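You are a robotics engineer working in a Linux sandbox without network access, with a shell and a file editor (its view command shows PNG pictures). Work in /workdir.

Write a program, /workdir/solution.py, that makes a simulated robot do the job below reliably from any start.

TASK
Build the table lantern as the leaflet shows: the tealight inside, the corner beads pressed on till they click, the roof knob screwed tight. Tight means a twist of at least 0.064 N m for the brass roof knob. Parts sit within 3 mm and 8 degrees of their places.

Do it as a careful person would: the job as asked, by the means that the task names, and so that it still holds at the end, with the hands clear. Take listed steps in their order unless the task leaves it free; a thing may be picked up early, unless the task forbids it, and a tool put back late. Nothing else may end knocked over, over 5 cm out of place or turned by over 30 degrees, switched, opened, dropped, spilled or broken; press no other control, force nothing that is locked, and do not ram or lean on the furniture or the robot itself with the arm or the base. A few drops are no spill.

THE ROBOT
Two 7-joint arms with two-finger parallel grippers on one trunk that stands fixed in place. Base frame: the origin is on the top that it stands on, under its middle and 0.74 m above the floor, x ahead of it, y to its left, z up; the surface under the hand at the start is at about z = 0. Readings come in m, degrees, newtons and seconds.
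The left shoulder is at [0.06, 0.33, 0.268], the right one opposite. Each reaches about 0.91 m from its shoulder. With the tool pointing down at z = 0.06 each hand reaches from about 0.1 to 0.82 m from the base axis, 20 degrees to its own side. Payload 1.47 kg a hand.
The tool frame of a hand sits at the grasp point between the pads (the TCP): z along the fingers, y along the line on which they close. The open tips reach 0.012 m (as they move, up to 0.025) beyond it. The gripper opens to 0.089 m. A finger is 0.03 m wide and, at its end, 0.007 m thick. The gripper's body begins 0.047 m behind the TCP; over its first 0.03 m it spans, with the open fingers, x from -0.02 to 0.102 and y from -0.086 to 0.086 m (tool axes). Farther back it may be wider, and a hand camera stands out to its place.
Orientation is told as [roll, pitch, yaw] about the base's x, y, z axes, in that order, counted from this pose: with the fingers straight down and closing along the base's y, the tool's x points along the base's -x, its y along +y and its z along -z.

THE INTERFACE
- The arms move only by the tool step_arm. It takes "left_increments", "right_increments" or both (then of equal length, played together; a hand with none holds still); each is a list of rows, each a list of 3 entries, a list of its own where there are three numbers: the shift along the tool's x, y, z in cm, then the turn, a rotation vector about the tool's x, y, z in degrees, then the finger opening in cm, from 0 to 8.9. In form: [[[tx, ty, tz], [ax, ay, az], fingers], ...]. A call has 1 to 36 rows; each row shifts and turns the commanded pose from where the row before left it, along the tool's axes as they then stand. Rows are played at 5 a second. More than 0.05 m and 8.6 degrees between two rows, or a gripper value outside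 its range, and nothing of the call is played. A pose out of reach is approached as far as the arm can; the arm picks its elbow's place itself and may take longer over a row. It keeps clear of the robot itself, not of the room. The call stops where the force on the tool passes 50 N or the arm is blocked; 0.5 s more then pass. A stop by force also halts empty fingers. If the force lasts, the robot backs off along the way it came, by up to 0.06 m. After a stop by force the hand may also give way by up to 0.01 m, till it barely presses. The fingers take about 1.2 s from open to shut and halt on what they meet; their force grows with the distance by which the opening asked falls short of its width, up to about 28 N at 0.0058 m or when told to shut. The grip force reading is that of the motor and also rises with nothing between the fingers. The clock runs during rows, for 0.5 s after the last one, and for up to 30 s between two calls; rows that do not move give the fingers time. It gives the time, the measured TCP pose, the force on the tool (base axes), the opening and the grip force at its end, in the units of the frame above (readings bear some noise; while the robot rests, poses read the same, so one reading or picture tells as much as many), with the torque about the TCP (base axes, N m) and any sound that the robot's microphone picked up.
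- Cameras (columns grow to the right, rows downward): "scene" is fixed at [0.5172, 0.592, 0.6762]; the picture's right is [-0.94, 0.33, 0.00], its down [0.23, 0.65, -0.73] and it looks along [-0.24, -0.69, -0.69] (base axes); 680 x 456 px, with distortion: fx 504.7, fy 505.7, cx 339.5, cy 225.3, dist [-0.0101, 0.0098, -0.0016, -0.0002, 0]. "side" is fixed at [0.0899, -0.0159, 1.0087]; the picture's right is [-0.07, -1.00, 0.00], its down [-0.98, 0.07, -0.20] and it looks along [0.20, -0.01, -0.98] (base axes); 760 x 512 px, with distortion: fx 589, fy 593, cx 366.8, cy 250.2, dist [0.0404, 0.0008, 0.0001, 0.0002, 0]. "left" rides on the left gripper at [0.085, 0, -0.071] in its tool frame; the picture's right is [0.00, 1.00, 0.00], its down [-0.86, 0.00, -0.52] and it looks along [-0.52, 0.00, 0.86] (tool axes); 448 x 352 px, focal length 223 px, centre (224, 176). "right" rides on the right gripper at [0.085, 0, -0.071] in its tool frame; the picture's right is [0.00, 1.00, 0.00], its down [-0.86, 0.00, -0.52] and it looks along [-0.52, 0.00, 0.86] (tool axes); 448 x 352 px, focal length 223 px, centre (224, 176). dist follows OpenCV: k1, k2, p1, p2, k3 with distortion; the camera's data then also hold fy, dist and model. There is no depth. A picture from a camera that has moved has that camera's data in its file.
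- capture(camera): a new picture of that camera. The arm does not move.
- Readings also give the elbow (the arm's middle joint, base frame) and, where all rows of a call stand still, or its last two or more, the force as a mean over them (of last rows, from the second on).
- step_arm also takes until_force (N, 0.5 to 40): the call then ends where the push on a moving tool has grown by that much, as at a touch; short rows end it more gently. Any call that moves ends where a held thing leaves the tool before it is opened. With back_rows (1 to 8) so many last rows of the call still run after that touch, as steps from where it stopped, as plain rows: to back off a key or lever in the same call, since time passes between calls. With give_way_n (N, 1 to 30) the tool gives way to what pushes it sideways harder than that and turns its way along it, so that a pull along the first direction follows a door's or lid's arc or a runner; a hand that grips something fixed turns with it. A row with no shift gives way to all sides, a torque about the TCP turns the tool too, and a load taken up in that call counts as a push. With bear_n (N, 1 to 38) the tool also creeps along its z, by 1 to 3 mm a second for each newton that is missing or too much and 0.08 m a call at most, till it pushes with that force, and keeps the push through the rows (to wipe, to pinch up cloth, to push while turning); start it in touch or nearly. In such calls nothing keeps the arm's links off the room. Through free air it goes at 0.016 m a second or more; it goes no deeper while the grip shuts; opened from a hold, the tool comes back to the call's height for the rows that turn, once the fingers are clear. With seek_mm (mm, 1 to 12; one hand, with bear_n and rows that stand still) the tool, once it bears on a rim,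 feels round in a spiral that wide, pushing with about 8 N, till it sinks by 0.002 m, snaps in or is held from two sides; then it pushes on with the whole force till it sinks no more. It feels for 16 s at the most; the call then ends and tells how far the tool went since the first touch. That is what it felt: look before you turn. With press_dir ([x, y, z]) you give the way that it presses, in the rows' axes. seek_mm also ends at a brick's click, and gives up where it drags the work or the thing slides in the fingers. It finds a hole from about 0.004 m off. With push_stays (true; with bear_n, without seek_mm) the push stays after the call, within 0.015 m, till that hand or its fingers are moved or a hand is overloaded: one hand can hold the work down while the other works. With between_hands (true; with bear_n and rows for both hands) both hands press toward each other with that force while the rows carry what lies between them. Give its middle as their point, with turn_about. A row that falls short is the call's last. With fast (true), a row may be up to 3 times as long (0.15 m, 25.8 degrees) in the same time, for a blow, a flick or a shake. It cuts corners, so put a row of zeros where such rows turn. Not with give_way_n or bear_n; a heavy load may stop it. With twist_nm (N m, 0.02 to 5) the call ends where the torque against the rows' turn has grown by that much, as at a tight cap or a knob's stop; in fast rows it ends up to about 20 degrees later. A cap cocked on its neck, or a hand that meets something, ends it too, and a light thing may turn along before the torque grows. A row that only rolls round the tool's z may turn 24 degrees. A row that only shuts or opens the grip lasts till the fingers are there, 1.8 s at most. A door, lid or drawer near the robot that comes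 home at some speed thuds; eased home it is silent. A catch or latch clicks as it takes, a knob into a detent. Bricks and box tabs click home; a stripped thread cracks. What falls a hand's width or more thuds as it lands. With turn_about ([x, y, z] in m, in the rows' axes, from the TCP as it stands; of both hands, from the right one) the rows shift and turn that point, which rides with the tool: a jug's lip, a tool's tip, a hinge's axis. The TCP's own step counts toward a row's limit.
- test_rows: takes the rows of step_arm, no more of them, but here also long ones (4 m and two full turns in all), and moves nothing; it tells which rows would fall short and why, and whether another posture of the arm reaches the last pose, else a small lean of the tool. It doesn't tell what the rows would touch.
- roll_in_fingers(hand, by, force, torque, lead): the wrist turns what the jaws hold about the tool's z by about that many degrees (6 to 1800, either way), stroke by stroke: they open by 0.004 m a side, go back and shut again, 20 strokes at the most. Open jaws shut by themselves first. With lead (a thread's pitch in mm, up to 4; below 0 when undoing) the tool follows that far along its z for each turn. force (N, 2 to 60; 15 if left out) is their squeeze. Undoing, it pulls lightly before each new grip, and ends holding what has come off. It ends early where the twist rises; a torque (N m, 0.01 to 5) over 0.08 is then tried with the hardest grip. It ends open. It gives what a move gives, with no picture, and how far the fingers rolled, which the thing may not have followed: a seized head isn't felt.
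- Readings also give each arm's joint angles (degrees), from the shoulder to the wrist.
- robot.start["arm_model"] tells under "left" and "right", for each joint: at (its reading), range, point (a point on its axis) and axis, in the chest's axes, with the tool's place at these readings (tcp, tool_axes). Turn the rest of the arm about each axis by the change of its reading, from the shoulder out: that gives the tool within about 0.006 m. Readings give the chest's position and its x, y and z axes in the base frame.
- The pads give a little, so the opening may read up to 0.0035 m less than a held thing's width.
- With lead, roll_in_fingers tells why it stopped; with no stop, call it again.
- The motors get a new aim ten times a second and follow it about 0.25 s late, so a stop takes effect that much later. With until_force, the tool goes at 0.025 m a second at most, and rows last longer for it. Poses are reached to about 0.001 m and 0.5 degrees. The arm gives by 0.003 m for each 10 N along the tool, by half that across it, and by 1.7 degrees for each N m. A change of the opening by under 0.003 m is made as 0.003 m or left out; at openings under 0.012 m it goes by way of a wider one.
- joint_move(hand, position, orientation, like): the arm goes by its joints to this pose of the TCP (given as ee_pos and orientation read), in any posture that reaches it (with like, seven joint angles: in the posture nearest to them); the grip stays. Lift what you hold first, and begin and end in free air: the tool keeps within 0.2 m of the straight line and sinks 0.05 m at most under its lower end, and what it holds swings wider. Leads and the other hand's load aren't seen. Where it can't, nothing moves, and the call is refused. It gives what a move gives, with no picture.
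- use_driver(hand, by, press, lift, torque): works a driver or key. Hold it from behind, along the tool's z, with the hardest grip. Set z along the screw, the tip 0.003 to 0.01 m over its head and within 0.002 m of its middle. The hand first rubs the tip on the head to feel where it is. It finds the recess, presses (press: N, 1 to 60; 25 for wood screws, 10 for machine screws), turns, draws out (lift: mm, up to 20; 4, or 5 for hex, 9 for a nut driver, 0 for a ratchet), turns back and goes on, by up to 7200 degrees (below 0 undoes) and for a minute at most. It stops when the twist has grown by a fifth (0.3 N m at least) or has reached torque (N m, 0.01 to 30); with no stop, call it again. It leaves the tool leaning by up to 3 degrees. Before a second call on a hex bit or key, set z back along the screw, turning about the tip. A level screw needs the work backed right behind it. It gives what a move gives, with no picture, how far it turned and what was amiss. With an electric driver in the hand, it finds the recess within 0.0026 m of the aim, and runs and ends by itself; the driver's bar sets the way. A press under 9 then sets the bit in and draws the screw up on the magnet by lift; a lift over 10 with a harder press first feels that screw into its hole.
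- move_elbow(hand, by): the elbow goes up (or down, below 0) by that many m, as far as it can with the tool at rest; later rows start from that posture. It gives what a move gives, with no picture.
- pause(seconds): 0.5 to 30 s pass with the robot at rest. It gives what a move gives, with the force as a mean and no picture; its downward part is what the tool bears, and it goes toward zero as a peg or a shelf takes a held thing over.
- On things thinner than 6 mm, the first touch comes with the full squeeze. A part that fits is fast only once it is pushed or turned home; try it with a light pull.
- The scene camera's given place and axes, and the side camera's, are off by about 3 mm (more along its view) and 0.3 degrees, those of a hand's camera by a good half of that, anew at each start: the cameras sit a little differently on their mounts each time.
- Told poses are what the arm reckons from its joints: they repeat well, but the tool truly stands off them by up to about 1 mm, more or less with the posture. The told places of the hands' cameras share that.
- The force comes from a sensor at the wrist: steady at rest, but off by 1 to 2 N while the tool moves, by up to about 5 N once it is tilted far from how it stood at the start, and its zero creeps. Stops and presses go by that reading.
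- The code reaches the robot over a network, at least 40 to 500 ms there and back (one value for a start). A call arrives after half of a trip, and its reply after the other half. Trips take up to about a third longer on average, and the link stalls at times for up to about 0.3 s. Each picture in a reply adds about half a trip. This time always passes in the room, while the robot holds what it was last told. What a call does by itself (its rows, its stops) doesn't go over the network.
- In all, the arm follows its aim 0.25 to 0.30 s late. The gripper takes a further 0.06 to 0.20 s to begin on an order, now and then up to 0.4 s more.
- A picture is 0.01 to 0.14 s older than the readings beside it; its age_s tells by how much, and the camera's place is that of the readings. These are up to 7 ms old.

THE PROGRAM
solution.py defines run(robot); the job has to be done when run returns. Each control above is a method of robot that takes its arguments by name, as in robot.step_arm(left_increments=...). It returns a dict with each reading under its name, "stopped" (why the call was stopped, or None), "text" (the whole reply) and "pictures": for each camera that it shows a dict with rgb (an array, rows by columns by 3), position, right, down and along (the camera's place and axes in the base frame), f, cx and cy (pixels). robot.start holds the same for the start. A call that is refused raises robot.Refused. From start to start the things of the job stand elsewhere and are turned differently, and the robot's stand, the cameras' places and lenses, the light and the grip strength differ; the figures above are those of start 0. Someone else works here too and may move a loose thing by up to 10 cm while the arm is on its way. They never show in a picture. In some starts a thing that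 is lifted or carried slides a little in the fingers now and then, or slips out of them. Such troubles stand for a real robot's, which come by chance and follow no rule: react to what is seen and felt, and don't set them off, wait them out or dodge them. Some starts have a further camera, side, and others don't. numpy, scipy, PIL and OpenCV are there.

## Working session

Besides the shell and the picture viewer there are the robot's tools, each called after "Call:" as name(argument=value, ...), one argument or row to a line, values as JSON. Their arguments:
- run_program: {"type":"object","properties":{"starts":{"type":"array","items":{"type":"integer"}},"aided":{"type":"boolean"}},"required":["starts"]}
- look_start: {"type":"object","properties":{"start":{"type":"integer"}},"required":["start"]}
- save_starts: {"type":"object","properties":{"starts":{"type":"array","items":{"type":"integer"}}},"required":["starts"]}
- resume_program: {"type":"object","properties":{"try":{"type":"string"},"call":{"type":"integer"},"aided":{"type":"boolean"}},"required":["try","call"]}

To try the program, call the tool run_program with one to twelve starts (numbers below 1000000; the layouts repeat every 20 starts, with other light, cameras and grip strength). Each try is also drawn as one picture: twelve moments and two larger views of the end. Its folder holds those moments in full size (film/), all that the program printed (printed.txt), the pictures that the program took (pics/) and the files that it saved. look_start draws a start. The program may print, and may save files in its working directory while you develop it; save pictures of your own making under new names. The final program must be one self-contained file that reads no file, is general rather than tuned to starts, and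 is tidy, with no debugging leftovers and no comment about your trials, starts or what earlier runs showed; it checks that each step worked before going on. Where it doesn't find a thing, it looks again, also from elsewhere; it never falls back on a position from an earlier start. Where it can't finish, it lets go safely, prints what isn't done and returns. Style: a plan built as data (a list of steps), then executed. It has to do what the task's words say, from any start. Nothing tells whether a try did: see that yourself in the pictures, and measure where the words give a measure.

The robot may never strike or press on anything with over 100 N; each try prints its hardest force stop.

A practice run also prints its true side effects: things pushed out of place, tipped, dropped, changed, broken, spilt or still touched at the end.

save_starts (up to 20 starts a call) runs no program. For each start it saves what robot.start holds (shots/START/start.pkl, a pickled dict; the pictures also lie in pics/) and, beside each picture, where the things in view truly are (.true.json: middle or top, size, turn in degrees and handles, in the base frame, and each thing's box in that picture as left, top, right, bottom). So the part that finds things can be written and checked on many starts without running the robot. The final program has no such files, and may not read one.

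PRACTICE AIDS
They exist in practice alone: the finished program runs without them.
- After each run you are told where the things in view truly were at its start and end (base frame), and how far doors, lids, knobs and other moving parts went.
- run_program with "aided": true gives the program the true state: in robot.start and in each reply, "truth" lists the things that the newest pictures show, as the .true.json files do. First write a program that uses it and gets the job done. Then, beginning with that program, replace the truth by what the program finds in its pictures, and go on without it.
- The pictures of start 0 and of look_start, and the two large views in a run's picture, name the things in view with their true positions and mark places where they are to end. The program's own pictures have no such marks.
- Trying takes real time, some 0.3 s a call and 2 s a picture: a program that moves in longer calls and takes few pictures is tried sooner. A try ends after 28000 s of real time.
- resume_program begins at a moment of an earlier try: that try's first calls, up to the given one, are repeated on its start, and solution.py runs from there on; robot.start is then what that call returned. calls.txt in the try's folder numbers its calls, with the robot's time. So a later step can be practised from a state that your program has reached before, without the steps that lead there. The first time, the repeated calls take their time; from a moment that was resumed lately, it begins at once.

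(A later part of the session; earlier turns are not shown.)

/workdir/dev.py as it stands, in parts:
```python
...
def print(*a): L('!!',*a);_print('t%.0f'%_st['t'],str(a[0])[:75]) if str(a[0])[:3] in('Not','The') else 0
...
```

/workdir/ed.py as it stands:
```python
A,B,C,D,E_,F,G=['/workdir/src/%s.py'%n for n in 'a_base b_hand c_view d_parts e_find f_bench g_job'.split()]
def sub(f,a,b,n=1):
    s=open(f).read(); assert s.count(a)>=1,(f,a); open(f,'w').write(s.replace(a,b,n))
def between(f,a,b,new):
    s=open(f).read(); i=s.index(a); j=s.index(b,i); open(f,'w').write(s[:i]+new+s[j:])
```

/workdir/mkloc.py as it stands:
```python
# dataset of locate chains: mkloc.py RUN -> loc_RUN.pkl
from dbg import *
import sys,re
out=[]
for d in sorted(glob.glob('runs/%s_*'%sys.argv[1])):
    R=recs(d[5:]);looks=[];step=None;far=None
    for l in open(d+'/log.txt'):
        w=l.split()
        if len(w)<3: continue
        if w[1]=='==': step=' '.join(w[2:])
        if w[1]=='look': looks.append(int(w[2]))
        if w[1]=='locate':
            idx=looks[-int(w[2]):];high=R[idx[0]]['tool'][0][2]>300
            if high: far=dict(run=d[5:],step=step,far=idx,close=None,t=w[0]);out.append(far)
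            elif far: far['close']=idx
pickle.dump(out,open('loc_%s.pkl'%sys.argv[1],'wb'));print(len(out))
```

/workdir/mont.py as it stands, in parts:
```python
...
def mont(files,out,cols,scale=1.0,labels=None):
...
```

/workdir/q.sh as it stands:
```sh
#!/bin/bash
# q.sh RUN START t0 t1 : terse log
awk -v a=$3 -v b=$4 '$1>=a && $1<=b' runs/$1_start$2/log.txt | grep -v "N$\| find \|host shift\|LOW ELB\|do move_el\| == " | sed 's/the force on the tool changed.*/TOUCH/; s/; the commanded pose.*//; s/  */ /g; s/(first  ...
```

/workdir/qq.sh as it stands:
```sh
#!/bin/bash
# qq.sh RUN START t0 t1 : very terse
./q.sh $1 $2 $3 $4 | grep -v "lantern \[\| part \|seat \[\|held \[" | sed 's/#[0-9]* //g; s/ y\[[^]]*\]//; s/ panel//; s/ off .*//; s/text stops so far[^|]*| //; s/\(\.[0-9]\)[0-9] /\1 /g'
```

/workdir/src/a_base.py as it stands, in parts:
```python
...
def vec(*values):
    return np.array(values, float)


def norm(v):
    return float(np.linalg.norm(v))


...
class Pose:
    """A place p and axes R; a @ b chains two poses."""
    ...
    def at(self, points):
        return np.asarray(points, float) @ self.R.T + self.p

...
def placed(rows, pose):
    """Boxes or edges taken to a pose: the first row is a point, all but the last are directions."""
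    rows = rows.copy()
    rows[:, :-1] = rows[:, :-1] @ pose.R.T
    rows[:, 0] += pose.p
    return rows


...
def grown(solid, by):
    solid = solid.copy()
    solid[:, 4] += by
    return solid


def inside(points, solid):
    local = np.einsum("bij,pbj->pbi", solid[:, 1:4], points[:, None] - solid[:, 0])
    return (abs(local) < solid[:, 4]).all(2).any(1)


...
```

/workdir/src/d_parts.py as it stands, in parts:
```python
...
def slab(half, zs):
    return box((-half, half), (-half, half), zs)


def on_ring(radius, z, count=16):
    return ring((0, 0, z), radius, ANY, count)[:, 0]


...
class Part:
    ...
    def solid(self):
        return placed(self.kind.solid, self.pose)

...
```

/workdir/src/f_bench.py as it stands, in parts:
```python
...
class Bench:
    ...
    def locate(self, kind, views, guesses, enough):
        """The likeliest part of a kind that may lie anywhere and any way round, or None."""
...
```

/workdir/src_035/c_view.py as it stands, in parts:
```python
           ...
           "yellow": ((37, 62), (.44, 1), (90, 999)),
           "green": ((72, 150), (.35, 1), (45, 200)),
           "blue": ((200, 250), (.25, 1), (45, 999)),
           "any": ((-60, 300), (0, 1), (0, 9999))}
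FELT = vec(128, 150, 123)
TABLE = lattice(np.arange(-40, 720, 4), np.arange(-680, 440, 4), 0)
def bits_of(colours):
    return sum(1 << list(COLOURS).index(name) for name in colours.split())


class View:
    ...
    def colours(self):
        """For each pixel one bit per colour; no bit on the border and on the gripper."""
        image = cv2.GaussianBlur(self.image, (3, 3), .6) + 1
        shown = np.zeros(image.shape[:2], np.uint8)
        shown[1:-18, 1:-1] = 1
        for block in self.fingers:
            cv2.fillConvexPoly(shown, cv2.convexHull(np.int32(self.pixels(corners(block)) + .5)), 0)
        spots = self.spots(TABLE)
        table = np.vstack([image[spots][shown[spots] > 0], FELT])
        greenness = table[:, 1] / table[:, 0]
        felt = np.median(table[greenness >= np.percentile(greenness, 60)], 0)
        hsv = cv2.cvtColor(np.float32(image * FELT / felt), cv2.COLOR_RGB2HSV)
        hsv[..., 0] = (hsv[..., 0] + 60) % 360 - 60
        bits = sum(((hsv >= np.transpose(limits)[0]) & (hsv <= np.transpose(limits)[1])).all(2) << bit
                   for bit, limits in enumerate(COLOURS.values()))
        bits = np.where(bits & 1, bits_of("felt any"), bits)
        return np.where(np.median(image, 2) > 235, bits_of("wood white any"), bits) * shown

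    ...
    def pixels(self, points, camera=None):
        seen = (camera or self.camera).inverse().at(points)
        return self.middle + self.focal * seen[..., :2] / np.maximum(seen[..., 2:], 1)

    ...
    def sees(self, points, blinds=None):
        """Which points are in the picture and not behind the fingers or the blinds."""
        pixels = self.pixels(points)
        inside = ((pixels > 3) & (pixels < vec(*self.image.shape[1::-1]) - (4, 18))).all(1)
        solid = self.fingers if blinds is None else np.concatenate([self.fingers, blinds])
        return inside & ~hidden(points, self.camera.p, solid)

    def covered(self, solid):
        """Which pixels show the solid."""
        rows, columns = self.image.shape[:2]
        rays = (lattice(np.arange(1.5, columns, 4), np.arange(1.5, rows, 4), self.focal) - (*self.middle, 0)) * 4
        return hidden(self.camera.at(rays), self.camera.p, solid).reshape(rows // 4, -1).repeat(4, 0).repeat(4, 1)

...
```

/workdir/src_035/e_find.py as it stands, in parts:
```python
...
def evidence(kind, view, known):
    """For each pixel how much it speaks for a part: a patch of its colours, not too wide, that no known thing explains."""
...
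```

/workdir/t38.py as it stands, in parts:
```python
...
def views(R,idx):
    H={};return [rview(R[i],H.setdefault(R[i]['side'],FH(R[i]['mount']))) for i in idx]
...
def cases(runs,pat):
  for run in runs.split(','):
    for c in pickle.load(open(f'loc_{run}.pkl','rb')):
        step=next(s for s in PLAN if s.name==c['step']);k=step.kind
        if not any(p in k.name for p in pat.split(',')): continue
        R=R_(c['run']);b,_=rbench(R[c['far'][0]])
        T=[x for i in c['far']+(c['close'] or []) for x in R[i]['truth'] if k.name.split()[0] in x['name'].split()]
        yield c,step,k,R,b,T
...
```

View /workdir/v/a.png

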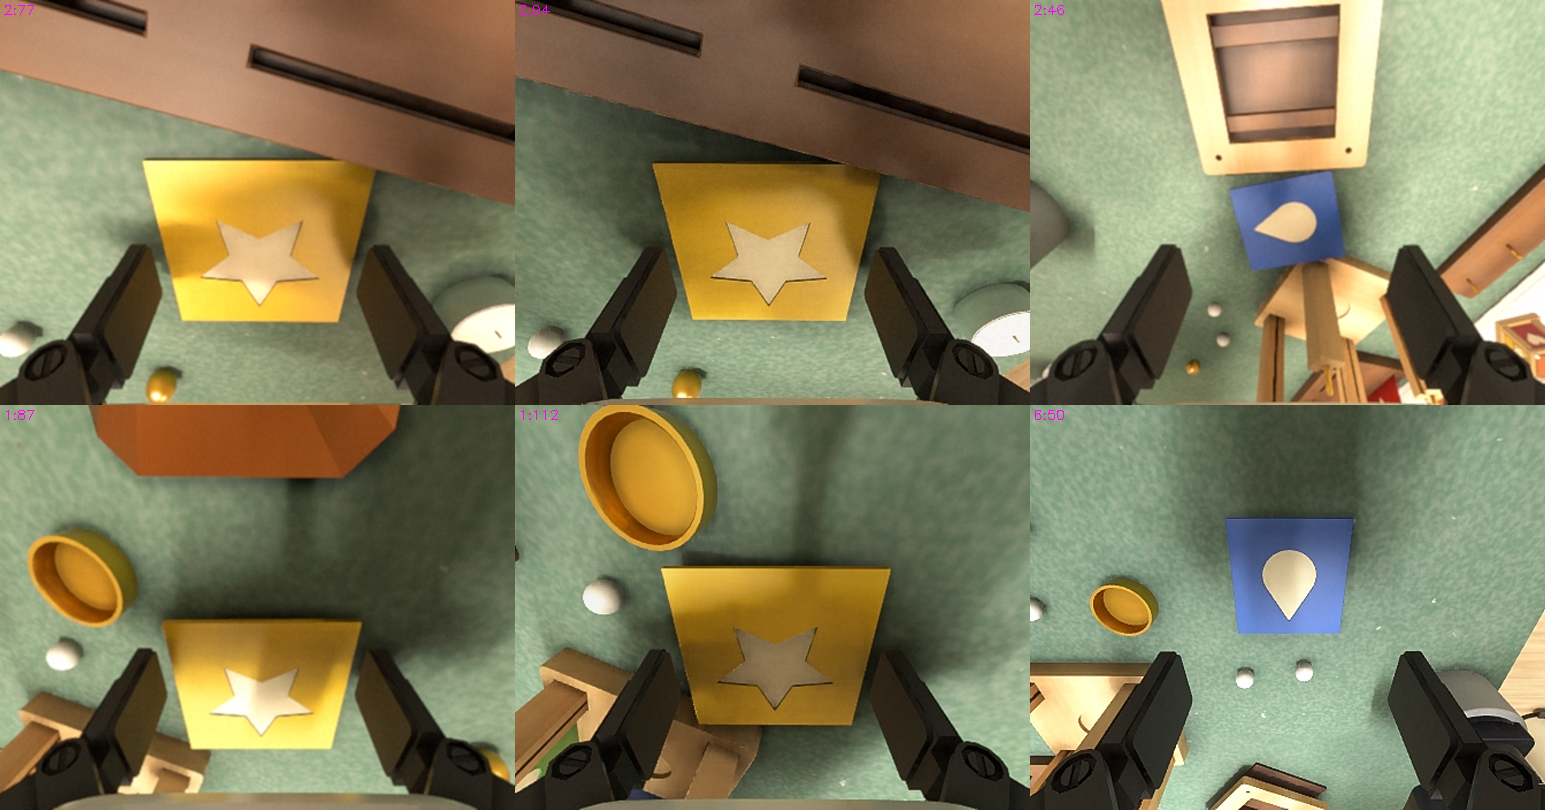

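```bash
cd /workdir && chmod +x qq.sh; for s in 4 5; do echo "#### $s"; t=$(grep -m1 DROP runs/037_start$s/log.txt | awk '{print $1}'); ./qq.sh 037 $s $t 2000 ; done
```

```text
#### 4
 500 DROP blue hover row 0 [254. -258. 232.]
 510 lower 102.7
 518 !! stopped in row 1 right hand): TOUCH
 527 lower 99.7
 533 lower 104.0
 540 lower 102.7
 546 !! stopped in row 1 right hand): TOUCH
 556 !! stopped in row 1 right hand): TOUCH
 565 !! stopped in row 1 right hand): TOUCH
 567 text stopped in row 1 right hand): the held thing left the tool
 569 !! the blue has left the fingers
 582 locate 2 blue c[213.8 -291.8 37.2] lean 90 z[-0.9 -0.2 -0.01] s0.9 
 618 locate 4 blue c[213.7 -291.3 37.7] lean 90 z[-0.9 -0.2 -0.01] s0.9 
 618 choose FAIL
 618 !! the blue is out of reach
 685 room [241.1 -286.8 0.5 0.0 -0.1 18.79] -> [278.4 -331.0 0.6 -0.0 -0.0 15.04] 
 685 choose FAIL
 685 !! the blue is out of reach
 748 room [278.4 -331.0 0.6 -0.0 -0.0 15.04] -> [255.2 -346.3 1.2 0.0 -0.0 16.69] 
 748 choose r blue c[213.7 -291.3 37.7] lean 90 z[-0.9 -0.2 -0.01]  tilt 25/90 w87)
 759 !! the blue is not where it was
 759 RESULT blue between its posts FAILED 280 s
 772 choose r green c[505.3 -510.7 51.5] lean 0 z[0. 0. 1.]  tilt 0/0 w3)
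 793 DROP green carry row 1 [459. -396. 249.]
 796 !! the green has left the fingers
 808 locate 2 green c[428.3 -464.3 51.6] lean 5 z[-0.0 -0.0 1. ] s0.5 
 836 locate 4 green c[455.9 -453.5 39.6] lean 67 z[-0.8 -0.3 0.39] s0.8 
 836 choose r green c[455.9 -453.5 39.6] lean 67 z[-0.8 -0.3 0.39]  tilt 8/75 w87)
 878 lower 2.1
 882 set_down [136.2 61.1 1.5 -79.8 49.3 -86.57] 
 892 locate 2 None s0.3 
 920 locate 5 green c[314.1 135.3 50.5] lean 4 z[0.0 0. 1. ] s0.6 
 951 locate 4 None s0.3 
 988 locate 5 green c[352. 120.9 51.5] lean 0 z[0. 0. 1.] s0.7 
 1017 locate 4 None s0.6 
 1048 locate 5 green c[318. 132.3 52.7] lean 4 z[0.0 -0.0 1. ] s0.9 
 1075 locate 4 None s0.4 
 1075 !! the green is nowhere to be seen
 1075 RESULT green between its posts FAILED 303 s
 1086 choose r yellow c[425.3 -515.9 51.5] lean 0 z[0. 0. 1.]  tilt 0/0 w3)
 1100 !! the yellow is not where it was
 1118 locate 2 yellow c[417.1 -516.6 52.9] lean 6 z[-0.1 -0. 0.99] s0.9 
 1147 locate 4 yellow c[416.9 -516.7 52.3] lean 6 z[-0.1 -0. 0.99] s1.0 
 1147 choose r yellow c[416.9 -516.7 52.3] lean 6 z[-0.1 -0. 0.99]  tilt 6/0 w3)
 1169 DROP yellow carry row 7 [344. -448. 250.]
 1174 !! the yellow has left the fingers
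 1186 locate 2 yellow c[313.5 -555.1 5. ] lean 92 z[-0.1 -0.9 -0.03] s0.9 
 1230 locate 4 yellow c[313.2 -554.9 3.6] lean 90 z[-0.1 -0.9 0. ] s0.9 
 1230 choose r yellow c[313.2 -554.9 3.6] lean 90 z[-0.1 -0.9 0. ]  tilt 0/90 w87)
 1308 lower -0.1
 1311 set_down [380. -180. 0. 0. 0. 30.] 
 1319 choose r yellow c[380. -180. 47.5] lean 0 z[0. 0. 1.]  tilt 0/0 w3)
 1337 !! the yellow is not where it was
 1355 locate 2 yellow c[408.5 -234.6 51.2] lean 0 z[0. 0. 1.] s0.5 
 1387 locate 4 yellow c[403.4 -223.4 11.4] lean 79 z[0.5 -0.8 0.2 ] s0.9 
 1387 choose r yellow c[403.4 -223.4 11.4] lean 79 z[0.5 -0.8 0.2 ]  tilt 4/75 w87)
 1430 lower 1.6
 1434 set_down [112.5 -140. 1.5 90. 0. 90. ] 
 1444 locate 2 yellow c[148.9 -121.9 51.7] lean 154 z[0.3 -0.3 -0.9 ] s0.7 
 1444 barred right [149. -122. 230.] yaw 17 tilt 0
 1444 barred right [206. -105. 230.] yaw 17 tilt 0
 1444 barred right [149. -122. 310.] yaw 17 tilt 0
 1468 locate 3 yellow c[159.5 -139.8 3.4] lean 89 z[1. -0. 0.01] s1.0 
 1477 barred left [160. -140. 15.] yaw -0 tilt 1
 1477 choose l yellow c[159.5 -139.8 3.4] lean 89 z[1. -0. 0.01]  tilt 14/75 w87)
 1518 lower 0.0
 1522 set_down [336.2 -241.1 1.5 -79.8 49.3 33.43] 
 1532 locate 2 yellow c[367.7 -181.1 43.1] lean 34 z[-0.3 -0.4 0.83] s0.5 
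 1563 locate 4 None s0.7 
 1599 locate 5 None s0.7 
 1631 locate 5 None s0.6 
 1667 locate 5 None s0.5 
 1667 !! the yellow is nowhere to be seen
 1667 RESULT yellow between its posts FAILED 582 s
 1675 choose r red c[499.2 -395.4 51.5] lean 0 z[0. 0. 1.]  tilt 40/40 w3)
 1697 DROP red carry row 5 [252. -486. 254.]
 1701 !! the red has left the fingers
 1716 locate 2 red c[266. -469.1 19.5] lean 73 z[-0.8 0.4 0.29] s0.9 
 1756 locate 4 red c[265.5 -469.2 19.8] lean 76 z[-0.8 0.4 0.25] s0.9 
 1756 choose FAIL
 1756 !! the red is out of reach
 1795 room [255.2 -346.3 1.2 0.0 -0.0 16.69] -> [255.2 -346.3 1.2 0.0 -0.0 16.69] FAIL
 1795 !! moving the lantern does not bring it within reach
 1795 RESULT red between its posts FAILED 120 s
 1807 real 1349 s
#### 5
 325 DROP blue carry row 0 [359. -158. 249.]
 328 !! the blue has left the fingers
 340 locate 2 blue c[300.3 -200.7 45.6] lean 75 z[-0.9 -0.0 0.26] s0.6 
 373 locate 4 blue c[289.1 -181.1 4.1] lean 90 z[-1. -0.0 -0. ] s0.9 
 373 choose l blue c[289.1 -181.1 4.1] lean 90 z[-1. -0.0 -0. ]  tilt 0/90 w87)
 399 barred right [383. 83. 311.] yaw -20 tilt 32
 399 barred right [263. 83. 311.] yaw -20 tilt 32
 399 barred right [377. 67. 297.] yaw -20 tilt 45
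 399 barred right [257. 67. 297.] yaw -20 tilt 45
 399 barred right [383. 83. 311.] yaw 160 tilt 32
 399 barred right [377. 67. 297.] yaw 160 tilt 45
 449 lower 1.1
 452 RESULT blue between its posts OK 148 s
 452 choose r green c[486.9 -294.7 51.5] lean 0 z[0. 0. 1.]  tilt 0/0 w3)
 472 text stopped in row 3 right hand): the held thing left the tool
 472 !! the green has left the fingers
 487 locate 2 green c[401.1 30.2 66.6] lean 4 z[-0.0 -0.0 1. ] s0.8 
 515 locate 4 None s0.6 
 555 locate 5 None s0.7 
 590 locate 5 green c[453.9 -303.1 21. ] lean 102 z[-0.9 -0.1 -0.21] s0.8 
 630 locate 4 green c[456.7 -303.2 20.3] lean 90 z[-1. -0.0 -0. ] s0.9 
 630 choose r green c[456.7 -303.2 20.3] lean 90 z[-1. -0.0 -0. ]  tilt 0/90 w87)
 658 text heard: thud | stopped in row 3 right hand): the held thing left the tool
 658 !! the green has left the fingers
 673 locate 2 green c[468.9 -283.2 108.1] lean 102 z[0.9 -0.1 -0.2 ] s0.7 
 698 locate 4 green c[459.6 -307.6 20.1] lean 90 z[-1. -0.0 -0. ] s0.8 
 698 choose r green c[459.6 -307.6 20.1] lean 90 z[-1. -0.0 -0. ]  tilt 1/90 w87)
 722 !! the green is not where it was
 747 locate 2 green c[465.1 -298.3 40.1] lean 87 z[-0.9 -0.1 0.06] s0.6 
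 780 locate 4 green c[452.2 -290.1 20.7] lean 90 z[1. 0.0 0. ] s0.6 
 780 choose r green c[452.2 -290.1 20.7] lean 90 z[1. 0.0 0. ]  tilt 0/90 w87)
 810 DROP green carry row 4 [319. -101. 178.]
 815 set_down [176.2 58.8 1.5 -79.8 49.3 33.43] FAIL
 815 !! the green has left the fingers
 830 locate 2 green c[353.9 -149.5 15.4] lean 100 z[-0.9 -0.3 -0.18] s0.9 
 874 locate 4 green c[353.4 -149.7 14.6] lean 104 z[-0.9 -0.3 -0.23] s0.9 
 883 choose l green c[353.4 -149.7 14.6] lean 104 z[-0.9 -0.3 -0.23]  tilt 17/120 w87)
 908 barred right [252. 52. 278.] yaw -20 tilt 60
 908 barred right [372. 52. 278.] yaw -20 tilt 60
 957 lower -0.3
 961 RESULT green between its posts OK 508 s
 961 choose r yellow c[406.7 -301. 51.5] lean 0 z[0. 0. 1.]  tilt 0/0 w3)
 976 !! the yellow is not where it was
 994 locate 2 yellow c[403.1 -287.5 50.3] lean 3 z[-0.0 -0.0 1. ] s0.9 
 1027 locate 4 yellow c[403.2 -287.8 48.5] lean 5 z[-0.0 -0.0 1. ] s1.0 
 1027 choose r yellow c[403.2 -287.8 48.5] lean 5 z[-0.0 -0.0 1. ]  tilt 5/0 w3)
 1049 DROP yellow carry row 9 [388. -133. 250.]
 1054 !! the yellow has left the fingers
 1067 locate 2 yellow c[428. -101.1 51.7] lean 3 z[-0.0 0.0 1. ] s0.6 
 1097 locate 4 None s0.8 
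 1131 locate 5 None s0.7 
 1164 locate 5 yellow c[363.8 -41.3 72.8] lean 3 z[0.0 0.0 1. ] s0.8 
 1190 locate 4 yellow c[396.9 -99.4 20.5] lean 89 z[0.2 0.9 0.03] s0.8 
 1190 choose FAIL
 1190 !! the yellow is out of reach
 1251 room [359.1 3.7 -0.0 0.1 -0.0 12.01] -> [357.2 61.8 0.5 -0.0 -0.0 9.59] 
 1251 choose l yellow c[396.9 -99.4 20.5] lean 89 z[0.2 0.9 0.03]  tilt 14/75 w87)
 1263 !! the yellow is not where it was
 1279 locate 2 yellow c[396.6 -98.5 16.8] lean 104 z[0.2 0.9 -0.24] s1.0 
 1321 locate 4 yellow c[396.3 -98.5 16. ] lean 104 z[0.2 0.9 -0.23] s0.9 
 1321 choose l yellow c[396.3 -98.5 16. ] lean 104 z[0.2 0.9 -0.23]  tilt 14/90 w87)
 1353 text heard: thud | stopped in row 8 left hand): the held thing left the tool
 1353 !! the yellow has left the fingers
 1367 locate 2 None s0.5 
 1401 locate 5 yellow c[248. -79.3 58. ] lean 155 z[0.1 0.4 -0.91] s0.7 
 1429 locate 4 None s0.7 
 1463 locate 5 None s0.6 
 1502 locate 5 None s0.7 
 1502 !! the yellow is nowhere to be seen
 1502 RESULT yellow between its posts FAILED 541 s
 1510 choose r red c[476.4 -180.4 51.5] lean 0 z[0. 0. 1.]  tilt 0/0 w3)
 1525 !! the red is not where it was
 1543 locate 2 red c[465.1 341.2 53.3] lean 0 z[0. 0. 1.] s0.7 
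 1578 locate 4 None s0.6 
 1616 locate 5 None s0.7 
 1650 locate 5 red c[481.3 -165.1 50. ] lean 6 z[0.1 0.0 1. ] s0.9 
 1679 locate 4 red c[480.1 -165.6 51.5] lean 7 z[0.1 0.0 0.99] s0.9 
 1690 choose r red c[480.1 -165.6 51.5] lean 7 z[0.1 0.0 0.99]  tilt 7/0 w3)
 1714 DROP red hover row 0 [308. 54. 234.]
 1717 !! the red has left the fingers
 1729 locate 2 red c[284.2 73.8 66.2] lean 120 z[-0.0 0.8 -0.49] s0.6 
 1755 locate 4 red c[306.9 74.4 141.6] lean 33 z[-0.0 0.5 0.83] s0.8 
 1755 choose r red c[306.9 74.4 141.6] lean 33 z[-0.0 0.5 0.83]  tilt 4/30 w3)
 1793 lower -0.6
 1796 RESULT red between its posts OK 286 s
 1805 real 1263 s
```

```bash
cd /workdir && python mkloc.py 037 && python mkloc.py 036 && cat > t41.py <<'EOF'
from t38 import *
ims=[];lab=[]
for c,step,k,R,b,T in cases('035,037','green'):
    if not T or T[0].get('tilt',0)<50: continue
    p=1000*vec(*T[0]['centre']);n=0
    for v in views(R,c['far']):
        if not v.sees(p[None])[0] or n>=2: continue
        n+=1;x,y=v.pixels(p).astype(int);x=np.clip(x,45,403);y=np.clip(y,45,307)
        im=v.image[y-45:y+45,x-45:x+45,::-1].astype(np.uint8);cl=v.colours[y-45:y+45,x-45:x+45]
        m=np.zeros_like(im);m[cl&1>0]=(90,90,90);m[cl&bits_of('green')>0]=(0,255,0)
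        ims.append(np.hstack([im,m]));lab.append(c['run'][2]+c['run'][9:]+' '+c['t'])
mont(ims[:32],'v/a.png',4,2,lab[:32])
EOF
python t41.py
```

```text
65
12
```

View /workdir/v/a.png

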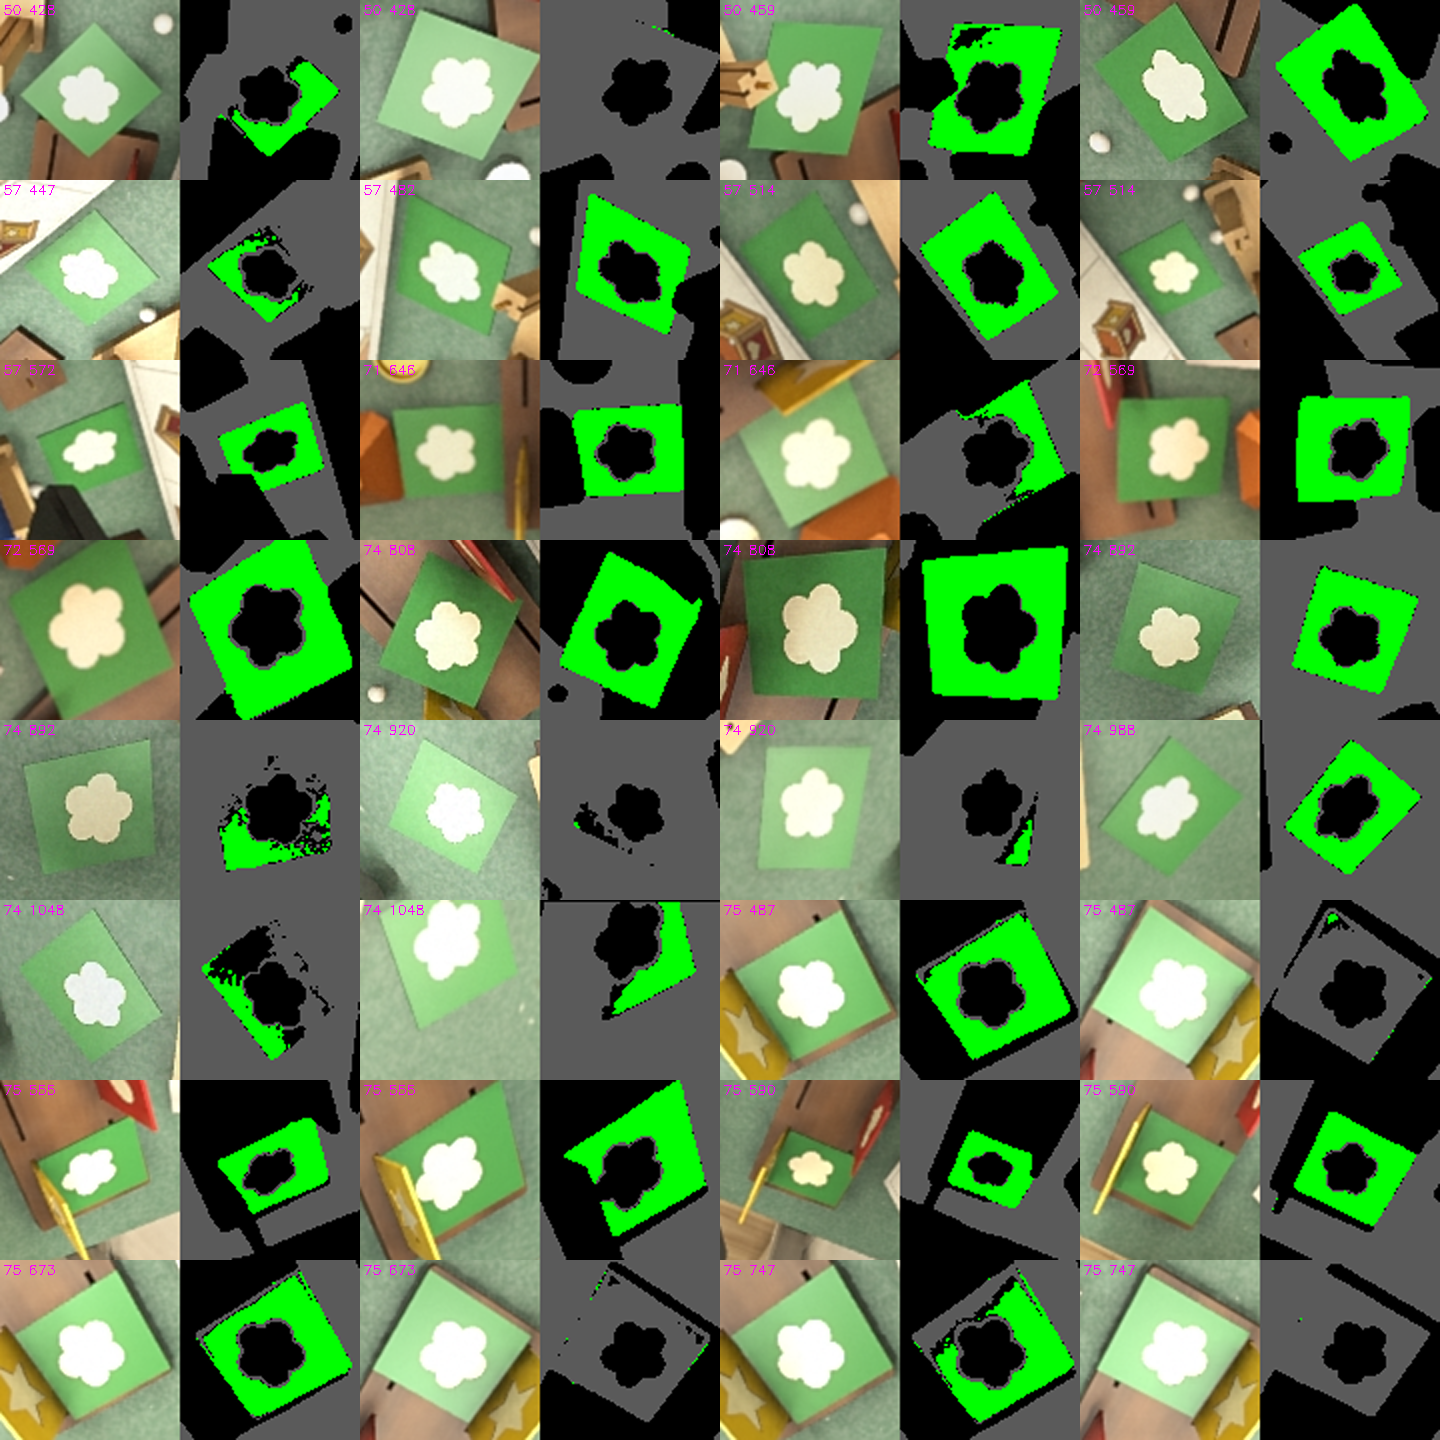

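```bash
cd /workdir && cat > t42.py <<'EOF'
from t38 import *
def hsv_of(v):
    image = cv2.GaussianBlur(v.image, (3, 3), .6) + 1;shown=v.colours>0
    spots = v.spots(TABLE);table = np.vstack([image[spots][shown[spots] > 0], FELT]);g = table[:, 1] / table[:, 0]
    felt = np.median(table[g >= np.percentile(g, 60)], 0)
    return cv2.cvtColor(np.float32(image * FELT / felt), cv2.COLOR_RGB2HSV)
for c,step,k,R,b,T in cases('035,037','green'):
    if not T or T[0].get('tilt',0)<75: continue
    p=1000*vec(*T[0]['centre']);s=''
    for v in views(R,c['far']):
        if not v.sees(p[None])[0]: continue
        h=hsv_of(v);ch=h[...,1]*h[...,2];sp=v.spots(p+on_ring(36,0));f=ch[(v.colours&1>0)&~v.covered(placed(slab(70,(-20,20)),Pose(p)))]
        if np.median(h[...,1][sp])<.37: s+=' [%.0f S%.2f felt %.0f %.0f]'%(np.percentile(ch[sp],30),np.median(h[...,1][sp]),*np.percentile(f,(90,99)))
    if s: print(c['t'],s)
EOF
python t42.py; OMP_NUM_THREADS=1 python t38.py 037 green,blue > o1.txt & OMP_NUM_THREADS=1 python t38.py 037 yellow,red > o2.txt; wait; cat o1.txt o2.txt | grep -v "| d  [0-3]"
```

```text
428  [63 S0.34 felt 30 32] [57 S0.29 felt 31 32]
447  [62 S0.35 felt 29 31]
646  [58 S0.35 felt 29 31]
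892  [57 S0.34 felt 27 30]
920  [63 S0.31 felt 31 33] [58 S0.32 felt 29 31] [59 S0.35 felt 27 28]
1048  [72 S0.35 felt 29 30] [62 S0.34 felt 27 29]
487  [48 S0.30 felt 28 31]
673  [51 S0.30 felt 29 32]
747  [52 S0.30 felt 29 32]
578  [67 S0.35 felt 28 31] [58 S0.29 felt 30 32]
692  [59 S0.34 felt 28 29] [60 S0.29 felt 29 31]
792  [69 S0.36 felt 28 29]
0374 892 green  2 None
0374 920 green  5 d198 lean   4/ 90 | None
0374 988 green  5 d222 lean   0/ 90 | None
0374 1048 green  5 d200 lean   4/ 90 | None
0375 487 green  2 d341 lean   4/ 90 | None
0375 555 green  5 None
0375 747 green  2 d 23 lean  87/ 90 | d  8 lean  90/ 90
0376 578 green  2 None
0376 692 green  2 d168 lean   0/ 90 | None
0376 758 green  5 None
0376 792 green  5 d 54 lean  86/ 90 | None
0376 857 green  5 d147 lean   0/ 90 | None
0371 1073 yellow 2 d 60 lean  18/ 90 | None
0372 826 yellow 2 d258 lean   4/ 90 | None
0374 1532 yellow 2 d 46 lean  34/ 90 | None
0374 1599 yellow 5 None
0374 1631 yellow 5 None
0374 1667 yellow 5 None
0375 994 yellow 2 d  2 lean   3/  6 | d  4 lean   5/  6
0375 1067 yellow 2 d 45 lean   3/ 90 | None
0375 1131 yellow 5 None
0375 1367 yellow 2 None
0375 1401 yellow 5 d 49 lean 155/ 92 | None
0375 1463 yellow 5 None
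0375 1502 yellow 5 None
0375 1543 red pa 2 d506 lean   0/  6 | None
0375 1616 red pa 5 None
0376 944 yellow 2 d  3 lean   3/  6
0376 969 yellow 4 d  2 lean   7/  6
```

```bash
cd /workdir && python - <<'EOF'
from ed import *
sub(C,'''           "green": ((72, 150), (.35, 1), (45, 200)),''','''           "green": ((72, 150), (.24, 1), (45, 999)),''')
sub(C,'''FELT = vec(128, 150, 123)''','''FELT, FELT_CHROMA = vec(128, 150, 123), 42''')
sub(C,'''        bits = np.where(bits & 1, bits_of("felt any"), bits)
''','''        felt = bits & bits_of("felt")
        bits = np.where(felt & (hsv[..., 1] * hsv[..., 2] < FELT_CHROMA), bits_of("felt any"), bits - felt)
''')
EOF
cat > t43.py <<'EOF'
from t38 import *
want=sys.argv[3].split(',');ims=[];lab=[]
for c,step,k,R,b,T in cases(*sys.argv[1:3]):
    if c['run'][9:]+':'+c['t'] not in want: continue
    t=1000*vec(*T[0]['centre']);print(c['run'],c['t'],t,T[0].get('tilt'))
    for idx,g in ((c['far'],None),(c['close'],1)):
        if not idx or (g and not p): continue
        SH.clear();V=views(R,idx);p=b.locate(k,V,[p.pose if g else b.lantern@step.seat],.5 if g else .35)
        print('  ',' '.join('%.2f/d%.0f/l%.0f/i%.2f'%(s,norm(P.at(k.middle)-t),P.lean,inside(P.at(k.body),grown(b.solid(),-2)).mean()) for s,P in sorted(SH,key=lambda a:-a[0])[:6]))
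        for v in sorted(V,key=lambda v:norm(v.pixels(t)-v.middle))[:2]:
            im=v.image[:,:,::-1].astype(np.uint8).copy();e=evidence(k,v,grown(b.solid()[1:],2));im[e>.5]=im[e>.5]//2+(120,0,0);cv2.circle(im,tuple(v.pixels(t).astype(int).tolist()),4,(0,0,255));ims.append(im);lab.append(c['run'][9:]+':'+c['t'])
mont(ims,'v/a.png',4,.85,lab)
EOF
python t43.py 037 yellow,red 1:1073,2:826,4:1532,5:1067,5:1401,5:1543
```

```text
037_start1 1073 [257. -89.   9.] 90
   0.51/d44/l3/i0.06 0.46/d52/l1/i0.00 0.44/d56/l82/i0.00 0.43/d52/l159/i0.06 0.43/d66/l1/i0.00 0.42/d45/l1/i0.00
   0.94/d1/l90/i0.06 0.85/d2/l92/i0.00 0.64/d213/l2/i0.06 0.45/d9/l72/i0.00 0.41/d16/l61/i0.00 0.38/d44/l3/i0.00
037_start2 826 [ 340. -240.    2.] 90
   0.73/d252/l0/i0.00 0.66/d251/l3/i0.00 0.39/d258/l4/i0.00 0.38/d253/l3/i0.06 0.36/d53/l4/i0.00 0.34/d55/l1/i0.00
   0.77/d297/l0/i0.00 0.64/d290/l4/i0.00 0.59/d84/l4/i0.00 0.50/d291/l1/i0.06 0.43/d76/l4/i0.00 0.39/d110/l4/i0.00
037_start4 1532 [ 359. -200.    2.] 90
   1.00/d2/l88/i0.00 0.52/d45/l90/i0.00 0.51/d54/l4/i0.00 0.49/d225/l0/i0.25 0.47/d52/l0/i0.00 0.45/d77/l3/i0.00
   0.94/d1/l90/i0.00 0.72/d282/l0/i0.00 0.67/d286/l3/i0.00 0.61/d282/l3/i0.00 0.54/d268/l4/i0.00 0.46/d87/l4/i0.06
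037_start5 1067 [396. -99.  20.] 90
   0.66/d77/l1/i0.19 0.65/d44/l1/i0.00 0.59/d76/l0/i0.19 0.55/d45/l3/i0.00 0.52/d193/l4/i0.00 0.48/d185/l5/i0.06
   0.82/d212/l5/i0.00 0.79/d52/l2/i0.25 0.77/d217/l1/i0.00 0.64/d218/l4/i0.00 0.56/d217/l4/i0.00 0.45/d57/l1/i0.06
037_start5 1401 [235. -78.  11.] 92
   0.77/d49/l4/i0.00 0.76/d47/l0/i0.00 0.60/d42/l6/i0.00 0.60/d166/l0/i0.19 0.58/d48/l4/i0.00 0.57/d165/l1/i0.19
   0.74/d277/l0/i0.00 0.62/d225/l4/i0.12 0.60/d227/l1/i0.12 0.60/d228/l4/i0.06 0.55/d268/l4/i0.00 0.50/d227/l0/i0.12
037_start5 1543 [ 480. -165.   52.] 6
   0.74/d491/l2/i0.12 0.73/d507/l1/i0.06 0.72/d492/l0/i0.12 0.71/d497/l5/i0.06 0.68/d501/l4/i0.06 0.67/d276/l3/i0.25
   0.61/d591/l3/i0.00 0.55/d560/l0/i0.00 0.43/d612/l0/i0.00 0.43/d557/l4/i0.00 0.43/d566/l4/i0.00 0.41/d578/l3/i0.00
```

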